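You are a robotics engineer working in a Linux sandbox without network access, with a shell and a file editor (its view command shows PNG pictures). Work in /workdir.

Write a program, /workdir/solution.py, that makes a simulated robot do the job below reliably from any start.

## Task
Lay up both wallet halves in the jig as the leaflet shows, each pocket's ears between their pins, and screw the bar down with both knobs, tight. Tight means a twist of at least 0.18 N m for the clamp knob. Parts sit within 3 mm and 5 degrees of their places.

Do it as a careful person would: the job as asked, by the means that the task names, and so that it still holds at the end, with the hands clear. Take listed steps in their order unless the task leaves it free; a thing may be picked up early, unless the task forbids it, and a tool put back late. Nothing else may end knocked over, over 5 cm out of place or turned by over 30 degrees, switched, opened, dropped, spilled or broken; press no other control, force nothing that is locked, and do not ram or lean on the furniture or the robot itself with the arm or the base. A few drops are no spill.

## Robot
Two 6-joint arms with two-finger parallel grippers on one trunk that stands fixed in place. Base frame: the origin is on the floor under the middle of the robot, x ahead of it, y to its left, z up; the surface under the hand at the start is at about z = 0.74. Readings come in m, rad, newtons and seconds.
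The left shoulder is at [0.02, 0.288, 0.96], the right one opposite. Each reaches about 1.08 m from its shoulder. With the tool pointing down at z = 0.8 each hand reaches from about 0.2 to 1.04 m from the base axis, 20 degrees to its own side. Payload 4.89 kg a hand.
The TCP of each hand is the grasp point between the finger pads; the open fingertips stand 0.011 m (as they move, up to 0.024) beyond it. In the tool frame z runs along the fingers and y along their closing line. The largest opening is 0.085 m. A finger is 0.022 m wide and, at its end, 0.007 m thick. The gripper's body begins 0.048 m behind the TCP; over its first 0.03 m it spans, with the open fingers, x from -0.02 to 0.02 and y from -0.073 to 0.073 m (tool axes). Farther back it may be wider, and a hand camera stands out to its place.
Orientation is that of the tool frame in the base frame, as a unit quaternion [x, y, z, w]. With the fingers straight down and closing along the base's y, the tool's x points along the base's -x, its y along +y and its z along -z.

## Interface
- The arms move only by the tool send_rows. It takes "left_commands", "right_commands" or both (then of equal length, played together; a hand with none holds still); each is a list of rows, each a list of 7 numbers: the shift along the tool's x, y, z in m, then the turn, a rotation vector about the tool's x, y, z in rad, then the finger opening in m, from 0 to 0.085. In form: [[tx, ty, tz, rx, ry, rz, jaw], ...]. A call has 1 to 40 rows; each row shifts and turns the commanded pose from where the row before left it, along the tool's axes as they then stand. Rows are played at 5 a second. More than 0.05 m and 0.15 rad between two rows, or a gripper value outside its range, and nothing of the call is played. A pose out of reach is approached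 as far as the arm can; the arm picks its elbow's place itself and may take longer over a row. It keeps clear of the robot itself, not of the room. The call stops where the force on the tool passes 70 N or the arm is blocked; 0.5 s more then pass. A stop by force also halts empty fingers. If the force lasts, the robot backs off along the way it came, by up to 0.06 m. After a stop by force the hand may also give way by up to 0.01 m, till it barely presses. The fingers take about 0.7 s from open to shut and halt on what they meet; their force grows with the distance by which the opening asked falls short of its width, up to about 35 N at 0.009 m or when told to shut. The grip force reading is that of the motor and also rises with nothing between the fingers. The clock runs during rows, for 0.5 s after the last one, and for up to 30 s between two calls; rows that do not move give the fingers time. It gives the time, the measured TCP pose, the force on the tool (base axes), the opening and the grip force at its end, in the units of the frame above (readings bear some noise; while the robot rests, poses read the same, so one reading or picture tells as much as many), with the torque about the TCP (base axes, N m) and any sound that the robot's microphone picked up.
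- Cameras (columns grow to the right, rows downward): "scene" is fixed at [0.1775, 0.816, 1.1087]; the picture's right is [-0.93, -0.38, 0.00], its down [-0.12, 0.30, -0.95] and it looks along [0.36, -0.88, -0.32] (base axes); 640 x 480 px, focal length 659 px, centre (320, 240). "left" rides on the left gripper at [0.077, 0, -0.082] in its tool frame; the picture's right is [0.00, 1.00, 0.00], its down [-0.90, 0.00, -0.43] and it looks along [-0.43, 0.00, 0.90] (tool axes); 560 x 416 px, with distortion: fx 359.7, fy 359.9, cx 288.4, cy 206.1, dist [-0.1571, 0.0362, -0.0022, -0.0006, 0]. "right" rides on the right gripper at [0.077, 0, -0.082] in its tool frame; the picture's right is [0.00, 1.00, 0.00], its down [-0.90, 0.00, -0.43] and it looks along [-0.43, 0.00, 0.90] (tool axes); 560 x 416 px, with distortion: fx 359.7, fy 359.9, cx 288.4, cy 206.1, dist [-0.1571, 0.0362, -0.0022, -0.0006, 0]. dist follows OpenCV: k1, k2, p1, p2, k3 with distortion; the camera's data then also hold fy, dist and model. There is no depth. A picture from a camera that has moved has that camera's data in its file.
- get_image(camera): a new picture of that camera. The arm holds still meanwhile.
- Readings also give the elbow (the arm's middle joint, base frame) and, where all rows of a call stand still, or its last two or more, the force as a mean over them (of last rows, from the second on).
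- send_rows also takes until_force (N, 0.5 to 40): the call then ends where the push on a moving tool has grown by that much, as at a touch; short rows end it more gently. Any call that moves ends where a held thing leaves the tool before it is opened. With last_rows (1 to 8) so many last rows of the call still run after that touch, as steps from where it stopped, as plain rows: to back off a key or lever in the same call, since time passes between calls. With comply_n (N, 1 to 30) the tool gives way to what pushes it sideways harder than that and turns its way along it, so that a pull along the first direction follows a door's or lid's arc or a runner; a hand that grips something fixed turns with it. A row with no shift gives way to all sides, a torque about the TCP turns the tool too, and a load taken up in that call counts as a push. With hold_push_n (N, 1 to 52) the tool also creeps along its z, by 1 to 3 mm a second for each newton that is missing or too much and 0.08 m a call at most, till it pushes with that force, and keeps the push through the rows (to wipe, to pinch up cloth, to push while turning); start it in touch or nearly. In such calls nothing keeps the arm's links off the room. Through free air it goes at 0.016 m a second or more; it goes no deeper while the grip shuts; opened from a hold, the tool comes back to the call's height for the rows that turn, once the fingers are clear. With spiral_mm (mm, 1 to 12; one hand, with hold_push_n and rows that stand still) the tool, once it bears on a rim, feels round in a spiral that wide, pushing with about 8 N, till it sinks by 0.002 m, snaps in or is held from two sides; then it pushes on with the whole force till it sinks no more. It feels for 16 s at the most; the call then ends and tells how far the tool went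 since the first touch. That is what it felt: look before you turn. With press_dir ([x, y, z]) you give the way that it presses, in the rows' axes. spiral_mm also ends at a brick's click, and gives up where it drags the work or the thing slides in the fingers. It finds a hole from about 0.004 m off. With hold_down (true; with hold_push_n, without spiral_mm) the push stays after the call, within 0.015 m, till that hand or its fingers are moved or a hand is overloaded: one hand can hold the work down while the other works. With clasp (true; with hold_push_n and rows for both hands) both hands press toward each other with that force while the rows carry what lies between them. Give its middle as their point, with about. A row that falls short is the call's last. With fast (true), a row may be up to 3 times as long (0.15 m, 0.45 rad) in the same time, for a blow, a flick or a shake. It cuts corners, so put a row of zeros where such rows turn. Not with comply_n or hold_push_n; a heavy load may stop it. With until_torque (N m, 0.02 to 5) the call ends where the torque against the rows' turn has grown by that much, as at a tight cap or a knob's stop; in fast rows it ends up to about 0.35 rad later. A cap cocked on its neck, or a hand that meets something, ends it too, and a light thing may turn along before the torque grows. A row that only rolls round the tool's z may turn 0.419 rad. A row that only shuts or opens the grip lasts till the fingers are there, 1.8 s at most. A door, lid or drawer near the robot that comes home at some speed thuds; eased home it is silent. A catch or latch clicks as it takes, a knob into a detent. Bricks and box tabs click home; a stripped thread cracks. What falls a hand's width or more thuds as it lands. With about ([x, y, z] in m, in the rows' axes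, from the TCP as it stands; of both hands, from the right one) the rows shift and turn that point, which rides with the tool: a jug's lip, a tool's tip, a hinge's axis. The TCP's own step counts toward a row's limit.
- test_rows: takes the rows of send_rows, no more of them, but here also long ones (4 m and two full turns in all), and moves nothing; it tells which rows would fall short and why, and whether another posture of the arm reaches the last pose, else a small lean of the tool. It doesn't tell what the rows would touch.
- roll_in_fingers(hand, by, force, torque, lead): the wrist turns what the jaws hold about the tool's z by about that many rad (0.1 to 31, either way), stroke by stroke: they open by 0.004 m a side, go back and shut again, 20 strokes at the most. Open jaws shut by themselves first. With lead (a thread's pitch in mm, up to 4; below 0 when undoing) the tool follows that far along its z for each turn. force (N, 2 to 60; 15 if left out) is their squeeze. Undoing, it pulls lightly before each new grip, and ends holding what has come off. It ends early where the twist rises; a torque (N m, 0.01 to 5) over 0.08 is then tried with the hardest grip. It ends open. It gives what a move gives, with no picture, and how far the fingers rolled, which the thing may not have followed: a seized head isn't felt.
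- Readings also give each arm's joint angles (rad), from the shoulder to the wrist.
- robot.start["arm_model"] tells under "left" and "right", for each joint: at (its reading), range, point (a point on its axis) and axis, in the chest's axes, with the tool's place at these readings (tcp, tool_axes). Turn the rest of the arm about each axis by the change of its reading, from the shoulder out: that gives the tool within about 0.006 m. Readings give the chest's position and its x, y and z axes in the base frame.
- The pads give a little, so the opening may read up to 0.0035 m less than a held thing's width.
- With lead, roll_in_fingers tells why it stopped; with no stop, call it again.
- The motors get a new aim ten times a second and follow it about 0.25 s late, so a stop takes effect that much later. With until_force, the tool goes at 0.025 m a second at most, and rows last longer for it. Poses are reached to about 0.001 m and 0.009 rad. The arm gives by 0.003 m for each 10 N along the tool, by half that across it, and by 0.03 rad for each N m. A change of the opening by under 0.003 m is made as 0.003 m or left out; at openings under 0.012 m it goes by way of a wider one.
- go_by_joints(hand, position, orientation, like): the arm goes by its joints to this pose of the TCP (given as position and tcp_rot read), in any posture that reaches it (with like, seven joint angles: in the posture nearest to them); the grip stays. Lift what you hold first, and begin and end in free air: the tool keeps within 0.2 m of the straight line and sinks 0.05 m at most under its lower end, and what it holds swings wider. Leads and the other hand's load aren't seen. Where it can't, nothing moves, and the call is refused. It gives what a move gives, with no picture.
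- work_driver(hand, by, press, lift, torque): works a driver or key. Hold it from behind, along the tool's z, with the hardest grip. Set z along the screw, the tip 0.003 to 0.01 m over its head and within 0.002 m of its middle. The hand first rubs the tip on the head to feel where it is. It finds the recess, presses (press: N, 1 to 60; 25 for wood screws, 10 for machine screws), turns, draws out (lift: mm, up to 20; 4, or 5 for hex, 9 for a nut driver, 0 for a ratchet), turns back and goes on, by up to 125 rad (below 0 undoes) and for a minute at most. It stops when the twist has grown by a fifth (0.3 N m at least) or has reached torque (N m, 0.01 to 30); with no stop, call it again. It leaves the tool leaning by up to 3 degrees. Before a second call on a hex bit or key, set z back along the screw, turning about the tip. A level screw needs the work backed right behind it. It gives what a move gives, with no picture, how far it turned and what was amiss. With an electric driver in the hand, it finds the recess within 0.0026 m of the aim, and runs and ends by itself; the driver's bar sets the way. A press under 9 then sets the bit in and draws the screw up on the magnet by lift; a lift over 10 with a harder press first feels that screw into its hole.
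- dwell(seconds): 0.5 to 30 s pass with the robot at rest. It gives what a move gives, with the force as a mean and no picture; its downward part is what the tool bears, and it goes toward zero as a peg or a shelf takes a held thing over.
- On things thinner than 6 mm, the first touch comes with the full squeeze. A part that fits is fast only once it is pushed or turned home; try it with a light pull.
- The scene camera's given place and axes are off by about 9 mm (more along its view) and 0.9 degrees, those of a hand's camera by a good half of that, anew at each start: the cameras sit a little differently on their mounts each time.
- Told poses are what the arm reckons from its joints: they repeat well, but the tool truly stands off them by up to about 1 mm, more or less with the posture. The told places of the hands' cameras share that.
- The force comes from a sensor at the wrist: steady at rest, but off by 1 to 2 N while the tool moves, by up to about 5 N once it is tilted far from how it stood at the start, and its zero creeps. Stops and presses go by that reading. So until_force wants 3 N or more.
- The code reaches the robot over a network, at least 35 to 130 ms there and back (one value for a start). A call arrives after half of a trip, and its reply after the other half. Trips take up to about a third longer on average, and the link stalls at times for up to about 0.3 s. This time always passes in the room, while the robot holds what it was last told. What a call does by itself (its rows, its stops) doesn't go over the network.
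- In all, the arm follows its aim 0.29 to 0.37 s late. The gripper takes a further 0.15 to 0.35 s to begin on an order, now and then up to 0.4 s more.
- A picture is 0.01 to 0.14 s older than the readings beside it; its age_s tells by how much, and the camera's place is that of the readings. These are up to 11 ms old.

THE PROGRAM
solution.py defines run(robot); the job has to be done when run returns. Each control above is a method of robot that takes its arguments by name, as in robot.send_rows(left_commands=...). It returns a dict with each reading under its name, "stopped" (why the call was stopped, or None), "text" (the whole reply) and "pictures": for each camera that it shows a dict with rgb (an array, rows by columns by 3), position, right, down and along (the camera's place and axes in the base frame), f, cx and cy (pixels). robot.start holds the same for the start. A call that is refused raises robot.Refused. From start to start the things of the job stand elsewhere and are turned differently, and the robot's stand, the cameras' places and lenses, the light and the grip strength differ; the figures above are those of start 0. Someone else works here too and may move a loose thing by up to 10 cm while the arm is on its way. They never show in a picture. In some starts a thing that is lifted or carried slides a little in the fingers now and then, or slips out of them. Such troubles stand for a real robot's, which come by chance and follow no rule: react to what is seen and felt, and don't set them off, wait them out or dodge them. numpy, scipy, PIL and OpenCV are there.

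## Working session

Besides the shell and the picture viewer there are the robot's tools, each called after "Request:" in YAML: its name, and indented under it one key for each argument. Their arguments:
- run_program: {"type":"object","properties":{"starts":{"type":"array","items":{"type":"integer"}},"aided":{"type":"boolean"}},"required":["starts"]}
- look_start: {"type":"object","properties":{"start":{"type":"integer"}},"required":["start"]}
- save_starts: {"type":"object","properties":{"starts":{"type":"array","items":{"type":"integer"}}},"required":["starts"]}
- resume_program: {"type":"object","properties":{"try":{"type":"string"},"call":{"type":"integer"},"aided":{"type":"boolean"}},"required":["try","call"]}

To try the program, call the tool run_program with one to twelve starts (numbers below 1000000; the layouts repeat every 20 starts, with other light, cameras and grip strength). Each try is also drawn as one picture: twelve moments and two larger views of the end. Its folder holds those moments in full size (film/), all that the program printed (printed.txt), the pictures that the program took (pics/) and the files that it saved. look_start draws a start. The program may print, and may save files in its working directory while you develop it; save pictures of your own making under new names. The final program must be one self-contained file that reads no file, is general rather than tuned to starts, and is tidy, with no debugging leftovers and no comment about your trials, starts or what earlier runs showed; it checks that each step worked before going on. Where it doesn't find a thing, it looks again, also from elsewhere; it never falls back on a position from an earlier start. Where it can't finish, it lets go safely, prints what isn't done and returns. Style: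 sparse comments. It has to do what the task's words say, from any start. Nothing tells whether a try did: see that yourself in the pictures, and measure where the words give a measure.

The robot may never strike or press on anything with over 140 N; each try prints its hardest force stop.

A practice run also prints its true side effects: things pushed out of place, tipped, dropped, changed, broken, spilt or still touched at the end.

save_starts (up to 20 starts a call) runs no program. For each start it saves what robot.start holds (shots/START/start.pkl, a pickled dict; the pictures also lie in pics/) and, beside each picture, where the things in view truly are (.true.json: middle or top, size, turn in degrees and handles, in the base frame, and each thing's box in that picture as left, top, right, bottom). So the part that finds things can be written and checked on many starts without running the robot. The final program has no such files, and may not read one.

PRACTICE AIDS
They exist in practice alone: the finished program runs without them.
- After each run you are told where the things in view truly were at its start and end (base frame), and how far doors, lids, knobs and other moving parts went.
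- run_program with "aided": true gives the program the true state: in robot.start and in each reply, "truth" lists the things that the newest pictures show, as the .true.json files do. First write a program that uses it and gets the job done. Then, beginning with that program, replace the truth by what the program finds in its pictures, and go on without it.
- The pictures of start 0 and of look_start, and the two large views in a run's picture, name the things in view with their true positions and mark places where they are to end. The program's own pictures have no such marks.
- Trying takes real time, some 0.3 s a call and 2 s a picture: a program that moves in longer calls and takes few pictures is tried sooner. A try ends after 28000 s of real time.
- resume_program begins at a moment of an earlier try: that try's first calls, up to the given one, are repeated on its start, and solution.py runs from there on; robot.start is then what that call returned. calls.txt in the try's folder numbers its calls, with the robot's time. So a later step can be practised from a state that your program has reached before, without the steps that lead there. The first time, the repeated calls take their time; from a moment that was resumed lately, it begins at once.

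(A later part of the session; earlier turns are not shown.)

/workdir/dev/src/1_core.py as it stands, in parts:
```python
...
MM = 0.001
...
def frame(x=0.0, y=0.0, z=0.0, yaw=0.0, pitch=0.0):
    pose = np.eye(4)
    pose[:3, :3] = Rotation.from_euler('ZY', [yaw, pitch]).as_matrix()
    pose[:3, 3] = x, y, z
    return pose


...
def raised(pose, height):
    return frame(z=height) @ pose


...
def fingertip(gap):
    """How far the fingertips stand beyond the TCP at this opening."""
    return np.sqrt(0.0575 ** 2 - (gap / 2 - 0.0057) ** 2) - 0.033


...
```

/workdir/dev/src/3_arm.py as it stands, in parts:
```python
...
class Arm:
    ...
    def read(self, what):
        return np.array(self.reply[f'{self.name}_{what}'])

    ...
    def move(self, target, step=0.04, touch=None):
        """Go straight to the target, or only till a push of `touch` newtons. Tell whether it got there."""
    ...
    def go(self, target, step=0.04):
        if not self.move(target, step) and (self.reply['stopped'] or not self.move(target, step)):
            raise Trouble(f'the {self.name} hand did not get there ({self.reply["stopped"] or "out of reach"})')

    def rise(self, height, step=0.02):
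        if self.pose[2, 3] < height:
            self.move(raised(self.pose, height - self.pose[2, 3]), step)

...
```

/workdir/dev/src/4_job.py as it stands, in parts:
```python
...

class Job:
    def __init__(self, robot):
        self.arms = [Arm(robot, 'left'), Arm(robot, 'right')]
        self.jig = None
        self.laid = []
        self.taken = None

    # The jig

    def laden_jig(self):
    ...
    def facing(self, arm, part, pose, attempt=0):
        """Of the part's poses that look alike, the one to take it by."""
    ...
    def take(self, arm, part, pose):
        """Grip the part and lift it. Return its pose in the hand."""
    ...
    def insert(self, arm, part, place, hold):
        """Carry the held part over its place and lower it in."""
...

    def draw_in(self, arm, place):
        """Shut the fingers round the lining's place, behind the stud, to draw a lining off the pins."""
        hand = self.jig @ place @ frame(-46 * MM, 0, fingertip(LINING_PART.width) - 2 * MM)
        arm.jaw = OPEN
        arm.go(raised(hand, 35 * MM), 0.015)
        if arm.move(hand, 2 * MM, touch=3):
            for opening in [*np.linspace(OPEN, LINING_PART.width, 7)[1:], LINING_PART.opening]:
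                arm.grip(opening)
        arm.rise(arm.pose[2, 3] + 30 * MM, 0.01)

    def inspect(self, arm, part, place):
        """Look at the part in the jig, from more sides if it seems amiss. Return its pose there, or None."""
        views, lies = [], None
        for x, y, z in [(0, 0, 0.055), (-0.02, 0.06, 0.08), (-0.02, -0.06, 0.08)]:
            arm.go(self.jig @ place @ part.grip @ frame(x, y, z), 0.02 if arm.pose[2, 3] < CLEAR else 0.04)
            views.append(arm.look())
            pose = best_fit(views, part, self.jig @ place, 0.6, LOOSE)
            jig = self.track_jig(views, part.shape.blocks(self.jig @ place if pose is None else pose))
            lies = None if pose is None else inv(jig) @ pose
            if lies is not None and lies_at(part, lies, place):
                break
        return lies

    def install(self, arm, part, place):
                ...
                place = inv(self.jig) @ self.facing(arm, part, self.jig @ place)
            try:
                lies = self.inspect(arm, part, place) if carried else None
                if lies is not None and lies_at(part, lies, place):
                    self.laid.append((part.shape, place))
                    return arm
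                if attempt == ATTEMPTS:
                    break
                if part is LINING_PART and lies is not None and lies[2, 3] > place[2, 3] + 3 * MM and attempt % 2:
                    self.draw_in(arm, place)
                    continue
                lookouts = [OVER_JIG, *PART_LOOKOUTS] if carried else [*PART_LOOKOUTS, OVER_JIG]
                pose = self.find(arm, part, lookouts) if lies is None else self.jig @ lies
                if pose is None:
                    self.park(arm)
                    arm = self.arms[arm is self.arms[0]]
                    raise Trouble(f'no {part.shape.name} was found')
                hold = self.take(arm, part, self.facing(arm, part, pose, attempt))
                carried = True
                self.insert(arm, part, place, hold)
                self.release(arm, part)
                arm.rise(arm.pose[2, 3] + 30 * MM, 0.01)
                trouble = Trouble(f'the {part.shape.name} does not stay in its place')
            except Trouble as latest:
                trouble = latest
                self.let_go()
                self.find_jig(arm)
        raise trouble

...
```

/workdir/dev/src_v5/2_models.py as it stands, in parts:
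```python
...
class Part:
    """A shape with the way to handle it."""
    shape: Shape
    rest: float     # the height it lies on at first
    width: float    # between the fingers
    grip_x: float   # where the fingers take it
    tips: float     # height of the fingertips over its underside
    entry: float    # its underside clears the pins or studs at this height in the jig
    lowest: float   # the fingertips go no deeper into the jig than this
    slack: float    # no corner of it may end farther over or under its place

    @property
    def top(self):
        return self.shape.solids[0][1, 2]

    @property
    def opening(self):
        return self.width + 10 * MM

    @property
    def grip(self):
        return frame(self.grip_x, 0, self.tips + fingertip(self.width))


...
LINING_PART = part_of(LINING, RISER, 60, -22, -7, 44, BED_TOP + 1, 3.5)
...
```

Request:
run_program:
  starts: [200,201,202,203,204,207,208,209]
  aided: true

```text
start 200: the program ran to its end; ended at 275 s after 149 calls; force stops 0; side effects: none; picture: runs/047_start200/film.png
truly, at the start (base frame, m): wallet jig middle [0.625, -0.08, 0.77], turned -90.0 degrees; black lining middle [0.612, 0.331, 0.759], turned -93.0 degrees; tan skived pocket middle [0.473, 0.236, 0.759], turned -93.0 degrees; natural skived pocket middle [0.468, 0.134, 0.759], turned -93.0 degrees; tan skived pocket middle [0.478, 0.338, 0.759], turned -93.0 degrees; red tooled pocket middle [0.587, 0.23, 0.759], turned -93.0 degrees; black lining middle [0.606, -0.492, 0.759], turned -93.0 degrees; tan skived pocket middle [0.472, -0.486, 0.759], turned -93.0 degrees; natural skived pocket middle [0.482, -0.282, 0.759], turned -93.0 degrees; tan skived pocket middle [0.477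, -0.384, 0.759], turned -93.0 degrees; red tooled pocket middle [0.591, -0.39, 0.759], turned -93.0 degrees; clamp bar middle [0.716, -0.396, 0.757], turned -93.0 degrees; clamp knob middle [0.582, 0.128, 0.757], turned -93.0 degrees; clamp knob middle [0.596, -0.288, 0.757], turned -93.0 degrees; parts board middle [0.579, -0.389, 0.749], turned -93.0 degrees; parts board middle [0.575, 0.231, 0.749], turned -93.0 degrees
truly, at the end (base frame, m): wallet jig middle [0.625, -0.079, 0.77], turned -90.0 degrees; black lining middle [0.626, -0.024, 0.768], turned -90.0 degrees; tan skived pocket middle [0.473, 0.236, 0.759], turned -93.0 degrees; natural skived pocket middle [0.468, 0.134, 0.759], turned -93.0 degrees; tan skived pocket middle [0.478, 0.338, 0.759], turned -93.0 degrees; red tooled pocket middle [0.587, 0.23, 0.759], turned -93.0 degrees; black lining middle [0.627, -0.135, 0.768], turned -90.0 degrees; tan skived pocket middle [0.472, -0.486, 0.759], turned -93.0 degrees; natural skived pocket middle [0.482, -0.282, 0.759], turned -93.0 degrees; tan skived pocket middle [0.477, -0.384, 0.759], turned -93.0 degrees; red tooled pocket middle [0.591, -0.39, 0.759], turned -93.0 degrees; clamp bar middle [0.716, -0.396, 0.757], turned -93.0 degrees; clamp knob middle [0.582, 0.128, 0.757], turned -93.0 degrees; clamp knob middle [0.596, -0.288, 0.757], turned -93.0 degrees; parts board middle [0.575, 0.231, 0.749], turned -93.0 degrees; parts board middle [0.579, -0.389, 0.749], turned -93.0 degrees
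DROP lining [ 2.8  4.6 -0.2]; 43 dropped
draw_in; OK left layer 1 (lining)
DROP lining [-3.  -3.1  1. ]; 105 dropped
draw_in; OK right layer 1 (lining)

start 201: the program ran to its end; ended at 400 s after 200 calls; force stops 0; side effects: none; picture: runs/047_start201/film.png
truly, at the start (base frame, m): wallet jig middle [0.525, 0.02, 0.77], turned -90.0 degrees; black lining middle [0.511, 0.459, 0.759], turned -85.0 degrees; tan skived pocket middle [0.386, 0.346, 0.759], turned -85.0 degrees; natural skived pocket middle [0.394, 0.245, 0.759], turned -85.0 degrees; tan skived pocket middle [0.377, 0.448, 0.759], turned -85.0 degrees; red tooled pocket middle [0.499, 0.356, 0.759], turned -85.0 degrees; black lining middle [0.51, -0.383, 0.759], turned -89.0 degrees; tan skived pocket middle [0.376, -0.386, 0.759], turned -89.0 degrees; natural skived pocket middle [0.371, -0.182, 0.759], turned -89.0 degrees; tan skived pocket middle [0.373, -0.284, 0.759], turned -89.0 degrees; red tooled pocket middle [0.487, -0.281, 0.759], turned -89.0 degrees; clamp bar middle [0.613, -0.279, 0.757], turned -89.0 degrees; clamp knob middle [0.508, 0.254, 0.757], turned -85.0 degrees; clamp knob middle [0.485, -0.179, 0.757], turned -89.0 degrees; parts board middle [0.475, -0.282, 0.749], turned -89.0 degrees; parts board middle [0.487, 0.355, 0.749], turned -85.0 degrees
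truly, at the end (base frame, m): wallet jig middle [0.524, 0.03, 0.77], turned -89.0 degrees; black lining middle [0.526, 0.086, 0.768], turned -89.0 degrees; tan skived pocket middle [0.386, 0.346, 0.759], turned -85.0 degrees; natural skived pocket middle [0.394, 0.245, 0.759], turned -85.0 degrees; tan skived pocket middle [0.377, 0.448, 0.759], turned -85.0 degrees; red tooled pocket middle [0.499, 0.356, 0.759], turned -85.0 degrees; black lining middle [0.533, -0.026, 0.774], turned -89.0 degrees; tan skived pocket middle [0.376, -0.386, 0.759], turned -89.0 degrees; natural skived pocket middle [0.371, -0.182, 0.759], turned -89.0 degrees; tan skived pocket middle [0.373, -0.284, 0.759], turned -89.0 degrees; red tooled pocket middle [0.487, -0.281, 0.759], turned -89.0 degrees; clamp bar middle [0.613, -0.279, 0.757], turned -89.0 degrees; clamp knob middle [0.508, 0.254, 0.757], turned -85.0 degrees; clamp knob middle [0.485, -0.179, 0.757], turned -89.0 degrees; parts board middle [0.475, -0.282, 0.749], turned -89.0 degrees; parts board middle [0.487, 0.355, 0.749], turned -85.0 degrees
DROP lining [1.7 0.7 2.4]; 43 dropped
draw_in; 76 the jig is not where it was
draw_in; OK left layer 1 (lining)
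DROP lining [ 5.7 -1.1 -3.2]; 118 dropped
draw_in; 146 the fingers met something beside the lining
draw_in; 173 the fingers met something beside the lining
draw_in; FAILED right layer 1 (lining) the fingers met something beside the lining

start 202: the program ran to its end; ended at 278 s after 145 calls; force stops 0; side effects: none; picture: runs/047_start202/film.png
truly, at the start (base frame, m): wallet jig middle [0.725, 0.02, 0.77], turned -90.0 degrees; black lining middle [0.726, 0.421, 0.759], turned -91.0 degrees; tan skived pocket middle [0.591, 0.321, 0.759], turned -91.0 degrees; natural skived pocket middle [0.589, 0.219, 0.759], turned -91.0 degrees; tan skived pocket middle [0.592, 0.423, 0.759], turned -91.0 degrees; red tooled pocket middle [0.704, 0.319, 0.759], turned -91.0 degrees; black lining middle [0.719, -0.408, 0.759], turned -89.0 degrees; tan skived pocket middle [0.585, -0.412, 0.759], turned -89.0 degrees; natural skived pocket middle [0.58, -0.208, 0.759], turned -89.0 degrees; tan skived pocket middle [0.583, -0.31, 0.759], turned -89.0 degrees; red tooled pocket middle [0.697, -0.307, 0.759], turned -89.0 degrees; clamp bar middle [0.823, -0.304, 0.757], turned -89.0 degrees; clamp knob middle [0.703, 0.217, 0.757], turned -91.0 degrees; clamp knob middle [0.694, -0.205, 0.757], turned -89.0 degrees; parts board middle [0.692, 0.319, 0.749], turned -91.0 degrees; parts board middle [0.685, -0.307, 0.749], turned -89.0 degrees
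truly, at the end (base frame, m): wallet jig middle [0.725, 0.02, 0.77], turned -90.0 degrees; black lining middle [0.726, 0.076, 0.768], turned -90.0 degrees; tan skived pocket middle [0.591, 0.321, 0.759], turned -91.0 degrees; natural skived pocket middle [0.589, 0.219, 0.759], turned -91.0 degrees; tan skived pocket middle [0.592, 0.423, 0.759], turned -91.0 degrees; red tooled pocket middle [0.704, 0.319, 0.759], turned -91.0 degrees; black lining middle [0.727, -0.036, 0.768], turned -90.0 degrees; tan skived pocket middle [0.585, -0.412, 0.759], turned -89.0 degrees; natural skived pocket middle [0.58, -0.208, 0.759], turned -89.0 degrees; tan skived pocket middle [0.583, -0.31, 0.759], turned -89.0 degrees; red tooled pocket middle [0.697, -0.307, 0.759], turned -89.0 degrees; clamp bar middle [0.823, -0.304, 0.757], turned -89.0 degrees; clamp knob middle [0.703, 0.217, 0.757], turned -91.0 degrees; clamp knob middle [0.694, -0.205, 0.757], turned -89.0 degrees; parts board middle [0.685, -0.307, 0.749], turned -89.0 degrees; parts board middle [0.692, 0.319, 0.749], turned -91.0 degrees
DROP lining [-1.5  3.1  0.7]; 43 dropped
draw_in; OK left layer 1 (lining)
DROP lining [-3.5  3.1  0.4]; 101 dropped
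draw_in; OK right layer 1 (lining)

start 203: the program ran to its end; ended at 246 s after 129 calls; force stops 0; side effects: none; picture: runs/047_start203/film.png
truly, at the start (base frame, m): wallet jig middle [0.725, 0.02, 0.77], turned -90.0 degrees; black lining middle [0.715, 0.447, 0.759], turned -88.0 degrees; tan skived pocket middle [0.584, 0.341, 0.759], turned -88.0 degrees; natural skived pocket middle [0.587, 0.239, 0.759], turned -88.0 degrees; tan skived pocket middle [0.581, 0.443, 0.759], turned -88.0 degrees; red tooled pocket middle [0.698, 0.344, 0.759], turned -88.0 degrees; black lining middle [0.704, -0.405, 0.759], turned -93.0 degrees; tan skived pocket middle [0.571, -0.399, 0.759], turned -93.0 degrees; natural skived pocket middle [0.58, -0.195, 0.759], turned -93.0 degrees; tan skived pocket middle [0.575, -0.297, 0.759], turned -93.0 degrees; red tooled pocket middle [0.689, -0.302, 0.759], turned -93.0 degrees; clamp bar middle [0.815, -0.308, 0.757], turned -93.0 degrees; clamp knob middle [0.701, 0.243, 0.757], turned -88.0 degrees; clamp knob middle [0.694, -0.2, 0.757], turned -93.0 degrees; parts board middle [0.677, -0.302, 0.749], turned -93.0 degrees; parts board middle [0.686, 0.344, 0.749], turned -88.0 degrees
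truly, at the end (base frame, m): wallet jig middle [0.725, 0.02, 0.77], turned -90.0 degrees; black lining middle [0.727, 0.076, 0.768], turned -90.0 degrees; tan skived pocket middle [0.584, 0.341, 0.759], turned -88.0 degrees; natural skived pocket middle [0.587, 0.239, 0.759], turned -88.0 degrees; tan skived pocket middle [0.581, 0.443, 0.759], turned -88.0 degrees; red tooled pocket middle [0.698, 0.344, 0.759], turned -88.0 degrees; black lining middle [0.727, -0.036, 0.768], turned -90.0 degrees; tan skived pocket middle [0.571, -0.399, 0.759], turned -93.0 degrees; natural skived pocket middle [0.58, -0.195, 0.759], turned -93.0 degrees; tan skived pocket middle [0.575, -0.297, 0.759], turned -93.0 degrees; red tooled pocket middle [0.689, -0.302, 0.759], turned -93.0 degrees; clamp bar middle [0.815, -0.308, 0.757], turned -93.0 degrees; clamp knob middle [0.701, 0.243, 0.757], turned -88.0 degrees; clamp knob middle [0.694, -0.2, 0.757], turned -93.0 degrees; parts board middle [0.677, -0.302, 0.749], turned -93.0 degrees; parts board middle [0.686, 0.344, 0.749], turned -88.0 degrees
DROP lining [4.4 3.3 0.1]; 43 dropped
draw_in; OK left layer 1 (lining)
DROP lining [-0.4 -6.1  2.9]; 105 dropped
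draw_in; OK right layer 1 (lining)

start 204: the program ran to its end; ended at 345 s after 184 calls; force stops 0; side effects: none; picture: runs/047_start204/film.png
truly, at the start (base frame, m): wallet jig middle [0.675, 0.02, 0.77], turned -90.0 degrees; black lining middle [0.677, 0.438, 0.759], turned -94.0 degrees; tan skived pocket middle [0.536, 0.346, 0.759], turned -94.0 degrees; natural skived pocket middle [0.529, 0.244, 0.759], turned -94.0 degrees; tan skived pocket middle [0.544, 0.447, 0.759], turned -94.0 degrees; red tooled pocket middle [0.65, 0.337, 0.759], turned -94.0 degrees; black lining middle [0.657, -0.389, 0.759], turned -93.0 degrees; tan skived pocket middle [0.523, -0.382, 0.759], turned -93.0 degrees; natural skived pocket middle [0.533, -0.178, 0.759], turned -93.0 degrees; tan skived pocket middle [0.528, -0.28, 0.759], turned -93.0 degrees; red tooled pocket middle [0.642, -0.286, 0.759], turned -93.0 degrees; clamp bar middle [0.768, -0.292, 0.757], turned -93.0 degrees; clamp knob middle [0.643, 0.236, 0.757], turned -94.0 degrees; clamp knob middle [0.647, -0.184, 0.757], turned -93.0 degrees; parts board middle [0.63, -0.285, 0.749], turned -93.0 degrees; parts board middle [0.638, 0.338, 0.749], turned -94.0 degrees
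truly, at the end (base frame, m): wallet jig middle [0.674, 0.021, 0.77], turned -90.0 degrees; black lining middle [0.676, 0.076, 0.768], turned -91.0 degrees; tan skived pocket middle [0.536, 0.346, 0.759], turned -94.0 degrees; natural skived pocket middle [0.529, 0.244, 0.759], turned -94.0 degrees; tan skived pocket middle [0.544, 0.447, 0.759], turned -94.0 degrees; red tooled pocket middle [0.65, 0.337, 0.759], turned -94.0 degrees; black lining middle [0.676, -0.035, 0.768], turned -90.0 degrees; tan skived pocket middle [0.523, -0.382, 0.759], turned -93.0 degrees; natural skived pocket middle [0.533, -0.178, 0.759], turned -93.0 degrees; tan skived pocket middle [0.528, -0.28, 0.759], turned -93.0 degrees; red tooled pocket middle [0.642, -0.286, 0.759], turned -93.0 degrees; clamp bar middle [0.768, -0.292, 0.757], turned -93.0 degrees; clamp knob middle [0.643, 0.236, 0.757], turned -94.0 degrees; clamp knob middle [0.647, -0.184, 0.757], turned -93.0 degrees; parts board middle [0.63, -0.285, 0.749], turned -93.0 degrees; parts board middle [0.638, 0.338, 0.749], turned -94.0 degrees
DROP lining [ 4.3  1.4 -3.2]; 43 dropped
draw_in; 75 the fingers met something beside the lining
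draw_in; OK left layer 1 (lining)
DROP lining [ 4.  -3.6 -0.8]; 136 dropped
draw_in; OK right layer 1 (lining)

start 207: the program ran to its end; ended at 387 s after 188 calls; force stops 0; side effects: none; picture: runs/047_start207/film.png
truly, at the start (base frame, m): wallet jig middle [0.71, -0.084, 0.77], turned 1.0 degrees; black lining middle [0.711, 0.393, 0.759], turned -91.0 degrees; tan skived pocket middle [0.576, 0.293, 0.759], turned -91.0 degrees; natural skived pocket middle [0.575, 0.191, 0.759], turned -91.0 degrees; tan skived pocket middle [0.577, 0.395, 0.759], turned -91.0 degrees; red tooled pocket middle [0.69, 0.292, 0.759], turned -91.0 degrees; black lining middle [0.732, -0.437, 0.759], turned -90.0 degrees; tan skived pocket middle [0.598, -0.437, 0.759], turned -90.0 degrees; natural skived pocket middle [0.598, -0.233, 0.759], turned -90.0 degrees; tan skived pocket middle [0.598, -0.335, 0.759], turned -90.0 degrees; red tooled pocket middle [0.712, -0.335, 0.759], turned -90.0 degrees; clamp bar middle [0.838, -0.335, 0.757], turned -90.0 degrees; clamp knob middle [0.689, 0.19, 0.757], turned -91.0 degrees; clamp knob middle [0.712, -0.233, 0.757], turned -90.0 degrees; parts board middle [0.678, 0.292, 0.749], turned -91.0 degrees; parts board middle [0.7, -0.335, 0.749], turned -90.0 degrees
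truly, at the end (base frame, m): wallet jig middle [0.709, -0.084, 0.77], turned 0.0 degrees; black lining middle [0.654, -0.082, 0.768], turned 1.0 degrees; tan skived pocket middle [0.576, 0.293, 0.759], turned -91.0 degrees; natural skived pocket middle [0.575, 0.191, 0.759], turned -91.0 degrees; tan skived pocket middle [0.577, 0.395, 0.759], turned -91.0 degrees; red tooled pocket middle [0.69, 0.292, 0.759], turned -91.0 degrees; black lining middle [0.764, -0.081, 0.774], turned 2.0 degrees; tan skived pocket middle [0.598, -0.437, 0.759], turned -90.0 degrees; natural skived pocket middle [0.598, -0.233, 0.759], turned -90.0 degrees; tan skived pocket middle [0.598, -0.335, 0.759], turned -90.0 degrees; red tooled pocket middle [0.712, -0.335, 0.759], turned -90.0 degrees; clamp bar middle [0.838, -0.335, 0.757], turned -90.0 degrees; clamp knob middle [0.689, 0.19, 0.757], turned -91.0 degrees; clamp knob middle [0.712, -0.233, 0.757], turned -90.0 degrees; parts board middle [0.678, 0.292, 0.749], turned -91.0 degrees; parts board middle [0.7, -0.335, 0.749], turned -90.0 degrees
DROP lining [ 5.3  7.3 -0.7]; 44 dropped
draw_in; OK left layer 1 (lining)
DROP lining [-1.2  9.6 -0.4]; 106 dropped
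draw_in; 134 the fingers met something beside the lining
draw_in; 161 the fingers met something beside the lining
draw_in; FAILED right layer 1 (lining) the fingers met something beside the lining

start 208: the program ran to its end; ended at 282 s after 131 calls; force stops 0; side effects: none; picture: runs/047_start208/film.png
truly, at the start (base frame, m): wallet jig middle [0.725, 0.02, 0.77], turned -90.0 degrees; black lining middle [0.716, 0.435, 0.759], turned -93.0 degrees; tan skived pocket middle [0.576, 0.341, 0.759], turned -93.0 degrees; natural skived pocket middle [0.57, 0.24, 0.759], turned -93.0 degrees; tan skived pocket middle [0.582, 0.443, 0.759], turned -93.0 degrees; red tooled pocket middle [0.69, 0.335, 0.759], turned -93.0 degrees; black lining middle [0.711, -0.396, 0.759], turned -89.0 degrees; tan skived pocket middle [0.577, -0.398, 0.759], turned -89.0 degrees; natural skived pocket middle [0.574, -0.194, 0.759], turned -89.0 degrees; tan skived pocket middle [0.575, -0.296, 0.759], turned -89.0 degrees; red tooled pocket middle [0.689, -0.294, 0.759], turned -89.0 degrees; clamp bar middle [0.815, -0.292, 0.757], turned -89.0 degrees; clamp knob middle [0.684, 0.233, 0.757], turned -93.0 degrees; clamp knob middle [0.688, -0.192, 0.757], turned -89.0 degrees; parts board middle [0.677, -0.294, 0.749], turned -89.0 degrees; parts board middle [0.678, 0.335, 0.749], turned -93.0 degrees
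truly, at the end (base frame, m): wallet jig middle [0.724, 0.021, 0.77], turned -90.0 degrees; black lining middle [0.738, 0.076, 0.775], turned -90.0 degrees; tan skived pocket middle [0.576, 0.341, 0.759], turned -93.0 degrees; natural skived pocket middle [0.57, 0.24, 0.759], turned -93.0 degrees; tan skived pocket middle [0.582, 0.443, 0.759], turned -93.0 degrees; red tooled pocket middle [0.69, 0.335, 0.759], turned -93.0 degrees; black lining middle [0.711, -0.396, 0.759], turned -89.0 degrees; tan skived pocket middle [0.577, -0.398, 0.759], turned -89.0 degrees; natural skived pocket middle [0.574, -0.194, 0.759], turned -89.0 degrees; tan skived pocket middle [0.575, -0.296, 0.759], turned -89.0 degrees; red tooled pocket middle [0.689, -0.294, 0.759], turned -89.0 degrees; clamp bar middle [0.815, -0.292, 0.757], turned -89.0 degrees; clamp knob middle [0.684, 0.233, 0.757], turned -93.0 degrees; clamp knob middle [0.688, -0.192, 0.757], turned -89.0 degrees; parts board middle [0.677, -0.294, 0.749], turned -89.0 degrees; parts board middle [0.678, 0.335, 0.749], turned -93.0 degrees
DROP lining [ 6.9  7.6 -2.9]; 43 dropped
draw_in; 73 the lining is not in the fingers
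draw_in; 103 the lining is not in the fingers
draw_in; FAILED left layer 1 (lining) the lining is not in the fingers

start 209: the program ran to its end; ended at 187 s after 74 calls; force stops 0; side effects: none; picture: runs/047_start209/film.png
truly, at the start (base frame, m): wallet jig middle [0.556, -0.114, 0.77], turned 6.0 degrees; black lining middle [0.579, 0.341, 0.759], turned -93.0 degrees; tan skived pocket middle [0.439, 0.248, 0.759], turned -93.0 degrees; natural skived pocket middle [0.433, 0.146, 0.759], turned -93.0 degrees; tan skived pocket middle [0.446, 0.349, 0.759], turned -93.0 degrees; red tooled pocket middle [0.553, 0.241, 0.759], turned -93.0 degrees; black lining middle [0.554, -0.509, 0.759], turned -93.0 degrees; tan skived pocket middle [0.421, -0.501, 0.759], turned -93.0 degrees; natural skived pocket middle [0.433, -0.298, 0.759], turned -93.0 degrees; tan skived pocket middle [0.427, -0.399, 0.759], turned -93.0 degrees; red tooled pocket middle [0.54, -0.406, 0.759], turned -93.0 degrees; clamp bar middle [0.666, -0.414, 0.757], turned -93.0 degrees; clamp knob middle [0.547, 0.139, 0.757], turned -93.0 degrees; clamp knob middle [0.552, -0.29, 0.757], turned -27.0 degrees; parts board middle [0.528, -0.405, 0.749], turned -93.0 degrees; parts board middle [0.541, 0.241, 0.749], turned -93.0 degrees
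truly, at the end (base frame, m): wallet jig middle [0.556, -0.114, 0.77], turned 6.0 degrees; black lining middle [0.5, -0.118, 0.768], turned 6.0 degrees; tan skived pocket middle [0.439, 0.248, 0.759], turned -93.0 degrees; natural skived pocket middle [0.433, 0.146, 0.759], turned -93.0 degrees; tan skived pocket middle [0.446, 0.349, 0.759], turned -93.0 degrees; red tooled pocket middle [0.553, 0.241, 0.759], turned -93.0 degrees; black lining middle [0.611, -0.106, 0.768], turned 6.0 degrees; tan skived pocket middle [0.421, -0.501, 0.759], turned -93.0 degrees; natural skived pocket middle [0.433, -0.298, 0.759], turned -93.0 degrees; tan skived pocket middle [0.427, -0.399, 0.759], turned -93.0 degrees; red tooled pocket middle [0.54, -0.406, 0.759], turned -93.0 degrees; clamp bar middle [0.666, -0.414, 0.757], turned -93.0 degrees; clamp knob middle [0.547, 0.139, 0.757], turned -93.0 degrees; clamp knob middle [0.552, -0.29, 0.757], turned -27.0 degrees; parts board middle [0.528, -0.405, 0.749], turned -93.0 degrees; parts board middle [0.541, 0.241, 0.749], turned -93.0 degrees
DROP lining [2.9 0.  0.9]; 44 dropped
OK left layer 1 (lining)
DROP lining [ 0.7 -2.2  0.9]; 66 dropped
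OK right layer 1 (lining)
```

```bash
cd /workdir/runs && for s in 200 201 202 203 204 207 208; do echo "== $s"; grep -E "DROP|INSPECT|DRAW_IN|TROUBLE|ROBOT|inserted|JIG" 047_start$s/log.txt | sed -e 's/ROBOT send_rows//' -e "s/the force on the tool changed by as much as was asked; the commanded pose now lies on the row's line, as far along as the tool got/touch/" | cut -c1-150 | tail -n +3; done
```

```text
== 200
[41 97s] DROP lining [ 2.8  4.6 -0.2]
[43 100s] TROUBLE dropped
[47 106s] JIG True (625.6 -78.8 740.0|y-0.06 p0.00 r0.00) best q0.82   TRUE err [0.6 1.2 0. ] yaw -90.0 tilt 0
[53 119s] INSPECT left lining (array([  2.9,   2.2,   9.6, 229.1, -53. , -39.8]), np.False_)
[63 138s] DRAW_IN
[69 145s] INSPECT left lining (array([  3.1,  -0.4,   6.4,   3.8, -93.5,  -3. ]), np.False_)
[85 165s]   inserted [ 0.6053 -0.0236  0.7873] [ 0.3 -0.4  0.5] 0.06
[89 169s] INSPECT left lining (array([-0.1, -0.3, -0.1, -1.8, -1. , -5. ]), np.True_)
[103 198s] DROP lining [-3.  -3.1  1. ]
[105 201s] TROUBLE dropped
[109 206s] JIG True (625.5 -80.3 740.0|y-0.05 p0.00 r0.00) best q0.74   TRUE err [ 0.5 -1.3  0. ] yaw -90.0 tilt 0
[115 220s] INSPECT right lining (array([ -5. ,   0.3,   6.5,   4.6, 101.9,  -1.5]), np.False_)
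[125 240s] DRAW_IN
[131 247s] INSPECT right lining (array([ -4.8,   0.1,   6.2,   0.6, 102.5,   2.5]), np.False_)
[143 265s]   inserted [ 0.605  -0.1349  0.7869] [-0.1 -0.1  0.3] 0.06
[147 270s] INSPECT right lining (array([-0.2,  0.4,  0.2, -6.2,  2.9,  0.9]), np.True_)
== 201
[41 101s] DROP lining [1.7 0.7 2.4]
[43 104s] TROUBLE dropped
[47 110s] JIG True (524.5 18.8 740.0|y0.08 p-0.00 r0.00) best q0.80   TRUE err [-0.5 -1.2  0. ] yaw -90.0 tilt 0
[53 124s] INSPECT left lining (array([  0.2,   3.1,   6.7, 233.1,   4.2,  45. ]), np.False_)
[63 143s] DRAW_IN
[69 150s] INSPECT left lining (array([  0.2,   2.9,   6.5, 228.2,   0.8,  45.7]), np.False_)
[76 161s] TROUBLE the jig is not where it was
[80 169s]    ["stopped in row 8 (left hand): touch"] [0.5062, 0.0759, 0.7997] [0.4, 0.4, 0.9] 0.0605
[84 175s] JIG True (523.5 29.1 740.0|y0.66 p-0.00 r0.00) best q0.84   TRUE err [-0.5 -0.9  0. ] yaw -89.0 tilt 0
[90 189s] INSPECT left lining (array([  -0.3,   -3.2,    6.4, -222. ,   -2.1,   -0.2]), np.False_)
[100 207s] DRAW_IN
[102 208s] INSPECT left lining (array([0.5, 0.1, 0.1, 0.2, 0.9, 5. ]), np.True_)
[116 238s] DROP lining [ 5.7 -1.1 -3.2]
[118 241s] TROUBLE dropped
[122 247s] JIG True (523.1 31.5 740.0|y0.67 p-0.00 r0.00) best q0.80   TRUE err [-0.9  1.5  0. ] yaw -89.0 tilt 0
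[128 261s] INSPECT right lining (array([  5.6,  -0.2,   6.7,  23.2, -89.7,  -4.5]), np.False_)
[138 281s] DRAW_IN
[144 288s] INSPECT right lining (array([  6.1,  -0.4,   6.7,  13.6, -98.2,  -2.2]), np.False_)
[146 295s]    ["stopped in row 9 (right hand): touch"] [0.5084, -0.0269, 0.7868] [0.4, -0.7, 1.2] 0.0705
[146 295s] TROUBLE the fingers met something beside the lining
[149 300s] JIG True (523.2 31.5 740.0|y0.70 p-0.00 r0.00) best q0.80   TRUE err [-0.8  1.5  0. ] yaw -89.0 tilt 0
[155 314s] INSPECT right lining (array([   6. ,   -0.5,    7.1,   24.4, -100.4,   -0.5]), np.False_)
[165 334s] DRAW_IN
[171 342s] INSPECT right lining (array([  6.3,  -0.7,   6.3,  16.8, -94.6,  -0.8]), np.False_)
[173 348s]    ["stopped in row 9 (right hand): touch"] [0.5087, -0.0267, 0.787] [0.0, -0.5, 1.3] 0.0705
[173 348s] TROUBLE the fingers met something beside the lining
[176 353s] JIG True (523.0 31.5 740.0|y0.67 p-0.00 r0.00) best q0.81   TRUE err [-1.   1.5  0. ] yaw -89.0 tilt 0
[182 367s] INSPECT right lining (array([  6.3,  -0.6,   6.6,  14.4, -95. ,  -0.8]), np.False_)
[192 387s] DRAW_IN
[198 395s] INSPECT right lining (array([  6.5,  -0.5,   6.6,  13.4, -98.3,  -0.7]), np.False_)
== 202
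[41 100s] DROP lining [-1.5  3.1  0.7]
[43 102s] TROUBLE dropped
[47 108s] JIG True (723.4 20.3 740.0|y0.15 p-0.00 r0.00) best q0.89   TRUE err [-1.6  0.3  0. ] yaw -90.0 tilt 0
[53 122s] INSPECT left lining (array([ -2.6,  -0.3,   5.9,   5.8, 101.8,   0. ]), np.False_)
[63 142s] DRAW_IN
[69 150s] INSPECT left lining (array([ -2.7,  -0.1,   6.2,   5.9, 102.4,  -4.7]), np.False_)
[81 168s]   inserted [0.7043 0.0762 0.788 ] [ 0.3  0.5 -0.2] 0.06
[85 173s] INSPECT left lining (array([-0.3, -0.3,  0.1, -1.6,  1.1, -2.9]), np.True_)
[99 202s] DROP lining [-3.5  3.1  0.4]
[101 205s] TROUBLE dropped
[105 211s] JIG True (724.4 20.3 740.0|y-0.03 p0.00 r0.00) best q0.82   TRUE err [-0.6  0.3  0. ] yaw -90.0 tilt 0
[111 224s] INSPECT right lining (array([ -3.8,   0.4,   6.5,  -1.7,  99.8, -14.4]), np.False_)
[121 243s] DRAW_IN
[127 250s] INSPECT right lining (array([ -3.5,  -0.1,   6.5,   0.5, 101.3,  -6.4]), np.False_)
[139 267s]   inserted [ 0.7048 -0.0358  0.7873] [ 0.5  0.9 -0.3] 0.06
[143 272s] INSPECT right lining (array([ 0.2, -0.3,  0. ,  1. , -0. , -0.7]), np.True_)
== 203
[41 98s] DROP lining [4.4 3.3 0.1]
[43 101s] TROUBLE dropped
[47 107s] JIG True (724.2 20.0 740.0|y-0.07 p0.00 r0.00) best q0.83   TRUE err [-0.8  0.   0. ] yaw -90.0 tilt 0
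[53 120s] INSPECT left lining (array([  4.5,   1.6,   9.6, 223.1, -55. , -28.7]), np.False_)
[63 139s] DRAW_IN
[69 146s] INSPECT left lining (array([  4.8,  -0.5,   6.4,   4.8, -97. ,  -4.8]), np.False_)
[85 166s]   inserted [0.7051 0.0763 0.7875] [-0.4  0.2 -0.2] 0.06
[89 170s] INSPECT left lining (array([-0.1, -0.1,  0.2, -5.9,  2.7, -5.5]), np.True_)
[103 199s] DROP lining [-0.4 -6.1  2.9]
[105 202s] TROUBLE dropped
[109 208s] JIG True (725.7 19.0 740.0|y0.05 p-0.00 r0.00) best q0.81   TRUE err [ 0.7 -1.   0. ] yaw -90.0 tilt 0
[115 221s] INSPECT right lining (array([   0.5,   -2.3,    6.6, -219.8,   -1.6,   20.3]), np.False_)
[125 239s] DRAW_IN
[127 241s] INSPECT right lining (array([ 0.2, -0.1,  0.1, -1.8,  0.8, -1.1]), np.True_)
== 204
[41 102s] DROP lining [ 4.3  1.4 -3.2]
[43 106s] TROUBLE dropped
[47 112s] JIG True (675.0 18.7 740.0|y0.18 p-0.00 r0.00) best q0.82   TRUE err [ 0.  -1.3  0. ] yaw -90.0 tilt 0
[53 125s] INSPECT left lining (array([  3.4,   1.3,   9.5, 222.8, -47.7, -39. ]), np.False_)
[63 145s] DRAW_IN
[69 152s] INSPECT left lining (array([  3.7,  -0.3,   6.5,   3.8, -98.2,  -9.7]), np.False_)
[75 160s]    ["stopped in row 2 (left hand): touch"] [0.6572, 0.0758, 0.7863] [0.2, -0.4, 2.4] 0.0704
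[75 160s] TROUBLE the fingers met something beside the lining
[78 166s] JIG True (675.1 18.8 740.0|y0.27 p-0.00 r0.00) best q0.83   TRUE err [ 0.1 -1.2  0. ] yaw -90.0 tilt 0
[84 180s] INSPECT left lining (array([  3.9,  -0.3,   6.4,   1. , -93.1,  -9.3]), np.False_)
[94 200s] DRAW_IN
[100 207s] INSPECT left lining (array([  3.8,  -0. ,   6.6,   5. , -92.3, -10.5]), np.False_)
[116 227s]   inserted [0.6561 0.0762 0.7879] [0.2 0.1 0.9] 0.0601
[120 232s] INSPECT left lining (array([-0.1, -0.3,  0.3, -2.2,  0.5, -2.9]), np.True_)
[134 262s] DROP lining [ 4.  -3.6 -0.8]
[136 266s] TROUBLE dropped
[140 271s] JIG True (674.9 21.2 740.0|y-0.01 p0.00 r0.00) best q0.80   TRUE err [-0.1  1.2  0. ] yaw -90.0 tilt 0
[146 285s] INSPECT right lining (array([   5.3,   -2.2,    9.6, -214. ,  -54.3,   16.2]), np.False_)
[156 305s] DRAW_IN
[162 313s] INSPECT right lining (array([  5.2,   0.1,   6.8,   6.3, -94.4,  -5.4]), np.False_)
[178 334s]   inserted [ 0.6532 -0.0354  0.7868] [ 0.2 -0.1  0.8] 0.0601
[182 339s] INSPECT right lining (array([ 0.2, -0.1,  0. , -5.5, -0.3, -3.9]), np.True_)
== 207
[42 104s] DROP lining [ 5.3  7.3 -0.7]
[44 107s] TROUBLE dropped
[48 116s] JIG True (706.8 -84.3 740.0|y90.67 p-0.00 r0.00) best q0.85   TRUE err [-3.2 -0.3  0. ] yaw 1.0 tilt 0
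[54 132s] INSPECT left lining (array([  4.8,   5.8,  10.5, 247. , -53.6, -60.7]), np.False_)
[64 152s] DRAW_IN
[70 160s] INSPECT left lining (array([   5.2,    0.2,    6.5,    0.1, -101.1,   -0.7]), np.False_)
[86 181s]   inserted [ 0.6535 -0.1049  0.7875] [-0.2  0.2  0. ] 0.06
[90 186s] INSPECT left lining (array([-0.3, -0.4,  0.4,  2.2,  1. ,  3. ]), np.True_)
[104 217s] DROP lining [-1.2  9.6 -0.4]
[106 220s] TROUBLE dropped
[110 228s] JIG True (709.4 -82.5 740.0|y90.44 p-0.00 r0.00) best q0.29   TRUE err [0.4 1.5 0. ] yaw 0.0 tilt 0
[116 244s] INSPECT right lining (array([ -0.4,   8.3,   7.5, 247. ,  -3.2,  13.4]), np.False_)
[126 264s] DRAW_IN
[132 272s] INSPECT right lining (array([  0.4,   2.5,   6.5, 218.2,  -2. ,  11.9]), np.False_)
[134 277s]    ["stopped in row 9 (right hand): touch"] [0.7647, -0.1033, 0.7922] [-1.8, 0.5, 0.5] 0.0699
[134 277s] TROUBLE the fingers met something beside the lining
[137 285s] JIG True (709.7 -82.8 740.0|y90.44 p-0.00 r0.00) best q0.82   TRUE err [0.7 1.2 0. ] yaw 0.0 tilt 0
[143 300s] INSPECT right lining (array([  0.5,   2.5,   6.3, 218.1,  -3.6,  12.8]), np.False_)
[153 319s] DRAW_IN
[159 326s] INSPECT right lining (array([  0.4,   1.7,   6.5, 224. ,   0.6,  21.7]), np.False_)
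[161 332s]    ["stopped in row 7 (right hand): touch"] [0.7666, -0.1031, 0.7969] [-0.2, -0.1, 0.6] 0.0699
[161 332s] TROUBLE the fingers met something beside the lining
[164 339s] JIG True (709.4 -82.5 740.0|y90.44 p-0.00 r0.00) best q0.29   TRUE err [0.4 1.5 0. ] yaw 0.0 tilt 0
[170 355s] INSPECT right lining (array([  0.4,   1.7,   6.8, 221.9,   2.1,  21.1]), np.False_)
[180 374s] DRAW_IN
[186 381s] INSPECT right lining (array([  0.5,   1.7,   6.5, 223.1,   0.3,  21.3]), np.False_)
== 208
[41 104s] DROP lining [ 6.9  7.6 -2.9]
[43 108s] TROUBLE dropped
[47 114s] JIG True (723.9 18.8 740.0|y-0.18 p0.00 r0.00) best q0.74   TRUE err [-1.1 -1.2  0. ] yaw -90.0 tilt 0
[53 129s] INSPECT left lining (array([   9. ,    5. ,    9.2,  178.1,  -67.9, -108.4]), np.False_)
[63 149s] DRAW_IN
[69 158s] INSPECT left lining (array([  11.2,    0.1,    6.8,   -1.6, -103.4,   -0.6]), np.False_)
[73 166s] TROUBLE the lining is not in the fingers
[77 173s] JIG True (723.4 18.9 740.0|y0.08 p-0.00 r0.00) best q0.73   TRUE err [-0.6 -1.1  0. ] yaw -90.0 tilt 0
[83 188s] INSPECT left lining (array([  11.6,   -0.3,    6.9,   -3.6, -103.8,   -2.7]), np.False_)
[93 208s] DRAW_IN
[99 217s] INSPECT left lining (array([  11.9,    0.1,    6.8,   -0.5, -105.7,   -2.4]), np.False_)
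[103 225s] TROUBLE the lining is not in the fingers
[107 232s] JIG True (723.2 19.1 740.0|y0.17 p-0.00 r0.00) best q0.77   TRUE err [-0.8 -1.9  0. ] yaw -90.0 tilt 0
[113 247s] INSPECT left lining (array([  12.2,    0. ,    6.7,   -0.9, -106.8,   -3.7]), np.False_)
[123 267s] DRAW_IN
[129 275s] INSPECT left lining (array([  12.4,   -0.3,    7. ,    1.1, -102.5,    0.3]), np.False_)
```

```bash
cd /workdir/dev && python - <<'EOF'
p='src/4_job.py'; s=open(p).read()
a=s.index("    def draw_in("); b=s.index("    def inspect(")
s=s[:a]+'''    def draw_in(self, arm, place):
        """Narrow the fingers round a lining that leans on the pins: behind the stud, then over its spacer."""
        for x, tips, wide, narrow in np.array([(-46, -2, 85, 60), (-17, 9, 68, 57)]) * MM:
            hand = self.jig @ place @ frame(x, 0, tips + fingertip(narrow))
            arm.jaw = wide
            arm.go(raised(hand, 30 * MM), 0.015)
            if arm.move(hand, 2 * MM, touch=3):
                for opening in [*np.arange(narrow, wide, 4 * MM)[::-1], narrow + 8 * MM]:
                    arm.grip(opening)
            arm.rise(arm.pose[2, 3] + 30 * MM, 0.01)

'''+s[b:]
s=s.replace('''                if part is LINING_PART and lies is not None and lies[2, 3] > place[2, 3] + 3 * MM and attempt % 2:
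                    self.draw_in(arm, place)
                    continue
''','''                handled = part
                if part is LINING_PART and lies is not None:
                    if abs(lies[2, 1]) > 0.1 and attempt % 3:
                        self.draw_in(arm, place)
                        continue
                    handled = behind_stud(part, lies, place)
''')
s=s.replace('''                hold = self.take(arm, part, self.facing(arm, part, pose, attempt))
                carried = True
                self.insert(arm, part, place, hold)
''','''                hold = self.take(arm, handled, self.facing(arm, part, pose, attempt))
                carried = True
                self.insert(arm, handled, place, hold)
''')
s=s.replace('''class Job:
''','''def behind_stud(part, pose, place):
    """The way to take a lining again in the jig, with the fingers clear of the stud's spacer and the pins."""
    return replace(part, grip_x=-45 * MM + max(0, (place - pose)[0, 3]), tips=-4 * MM, play=7 * MM)


class Job:
''')
open(p,'w').write(s)
p='src/2_models.py'; s=open(p).read()
s=s.replace('''    slack: float    # no corner of it may end farther over or under its place
''','''    slack: float    # no corner of it may end farther over or under its place
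    play: float = 10 * MM
''').replace("return self.width + 10 * MM","return self.width + self.play")
open(p,'w').write(s)
EOF
diff -r src_v5 src; ./build.sh x13.py
```

```text
diff -r src_v5/2_models.py src/2_models.py
77a78
>     play: float = 10 * MM
85c86
<         return self.width + 10 * MM
---
>         return self.width + self.play
diff -r src_v5/4_job.py src/4_job.py
60a61,65
> def behind_stud(part, pose, place):
>     """The way to take a lining again in the jig, with the fingers clear of the stud's spacer and the pins."""
>     return replace(part, grip_x=-45 * MM + max(0, (place - pose)[0, 3]), tips=-4 * MM, play=7 * MM)
> 
> 
265a271,281
>     def draw_in(self, arm, place):
>         """Narrow the fingers round a lining that leans on the pins: behind the stud, then over its spacer."""
>         for x, tips, wide, narrow in np.array([(-46, -2, 85, 60), (-17, 9, 68, 57)]) * MM:
>             hand = self.jig @ place @ frame(x, 0, tips + fingertip(narrow))
>             arm.jaw = wide
>             arm.go(raised(hand, 30 * MM), 0.015)
>             if arm.move(hand, 2 * MM, touch=3):
>                 for opening in [*np.arange(narrow, wide, 4 * MM)[::-1], narrow + 8 * MM]:
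>                     arm.grip(opening)
>             arm.rise(arm.pose[2, 3] + 30 * MM, 0.01)
> 
291a308,313
>                 handled = part
>                 if part is LINING_PART and lies is not None:
>                     if abs(lies[2, 1]) > 0.1 and attempt % 3:
>                         self.draw_in(arm, place)
>                         continue
>                     handled = behind_stud(part, lies, place)
298c320
<                 hold = self.take(arm, part, self.facing(arm, part, pose, attempt))
---
>                 hold = self.take(arm, handled, self.facing(arm, part, pose, attempt))
300c322
<                 self.insert(arm, part, place, hold)
---
>                 self.insert(arm, handled, place, hold)
1069 ../solution.py
```

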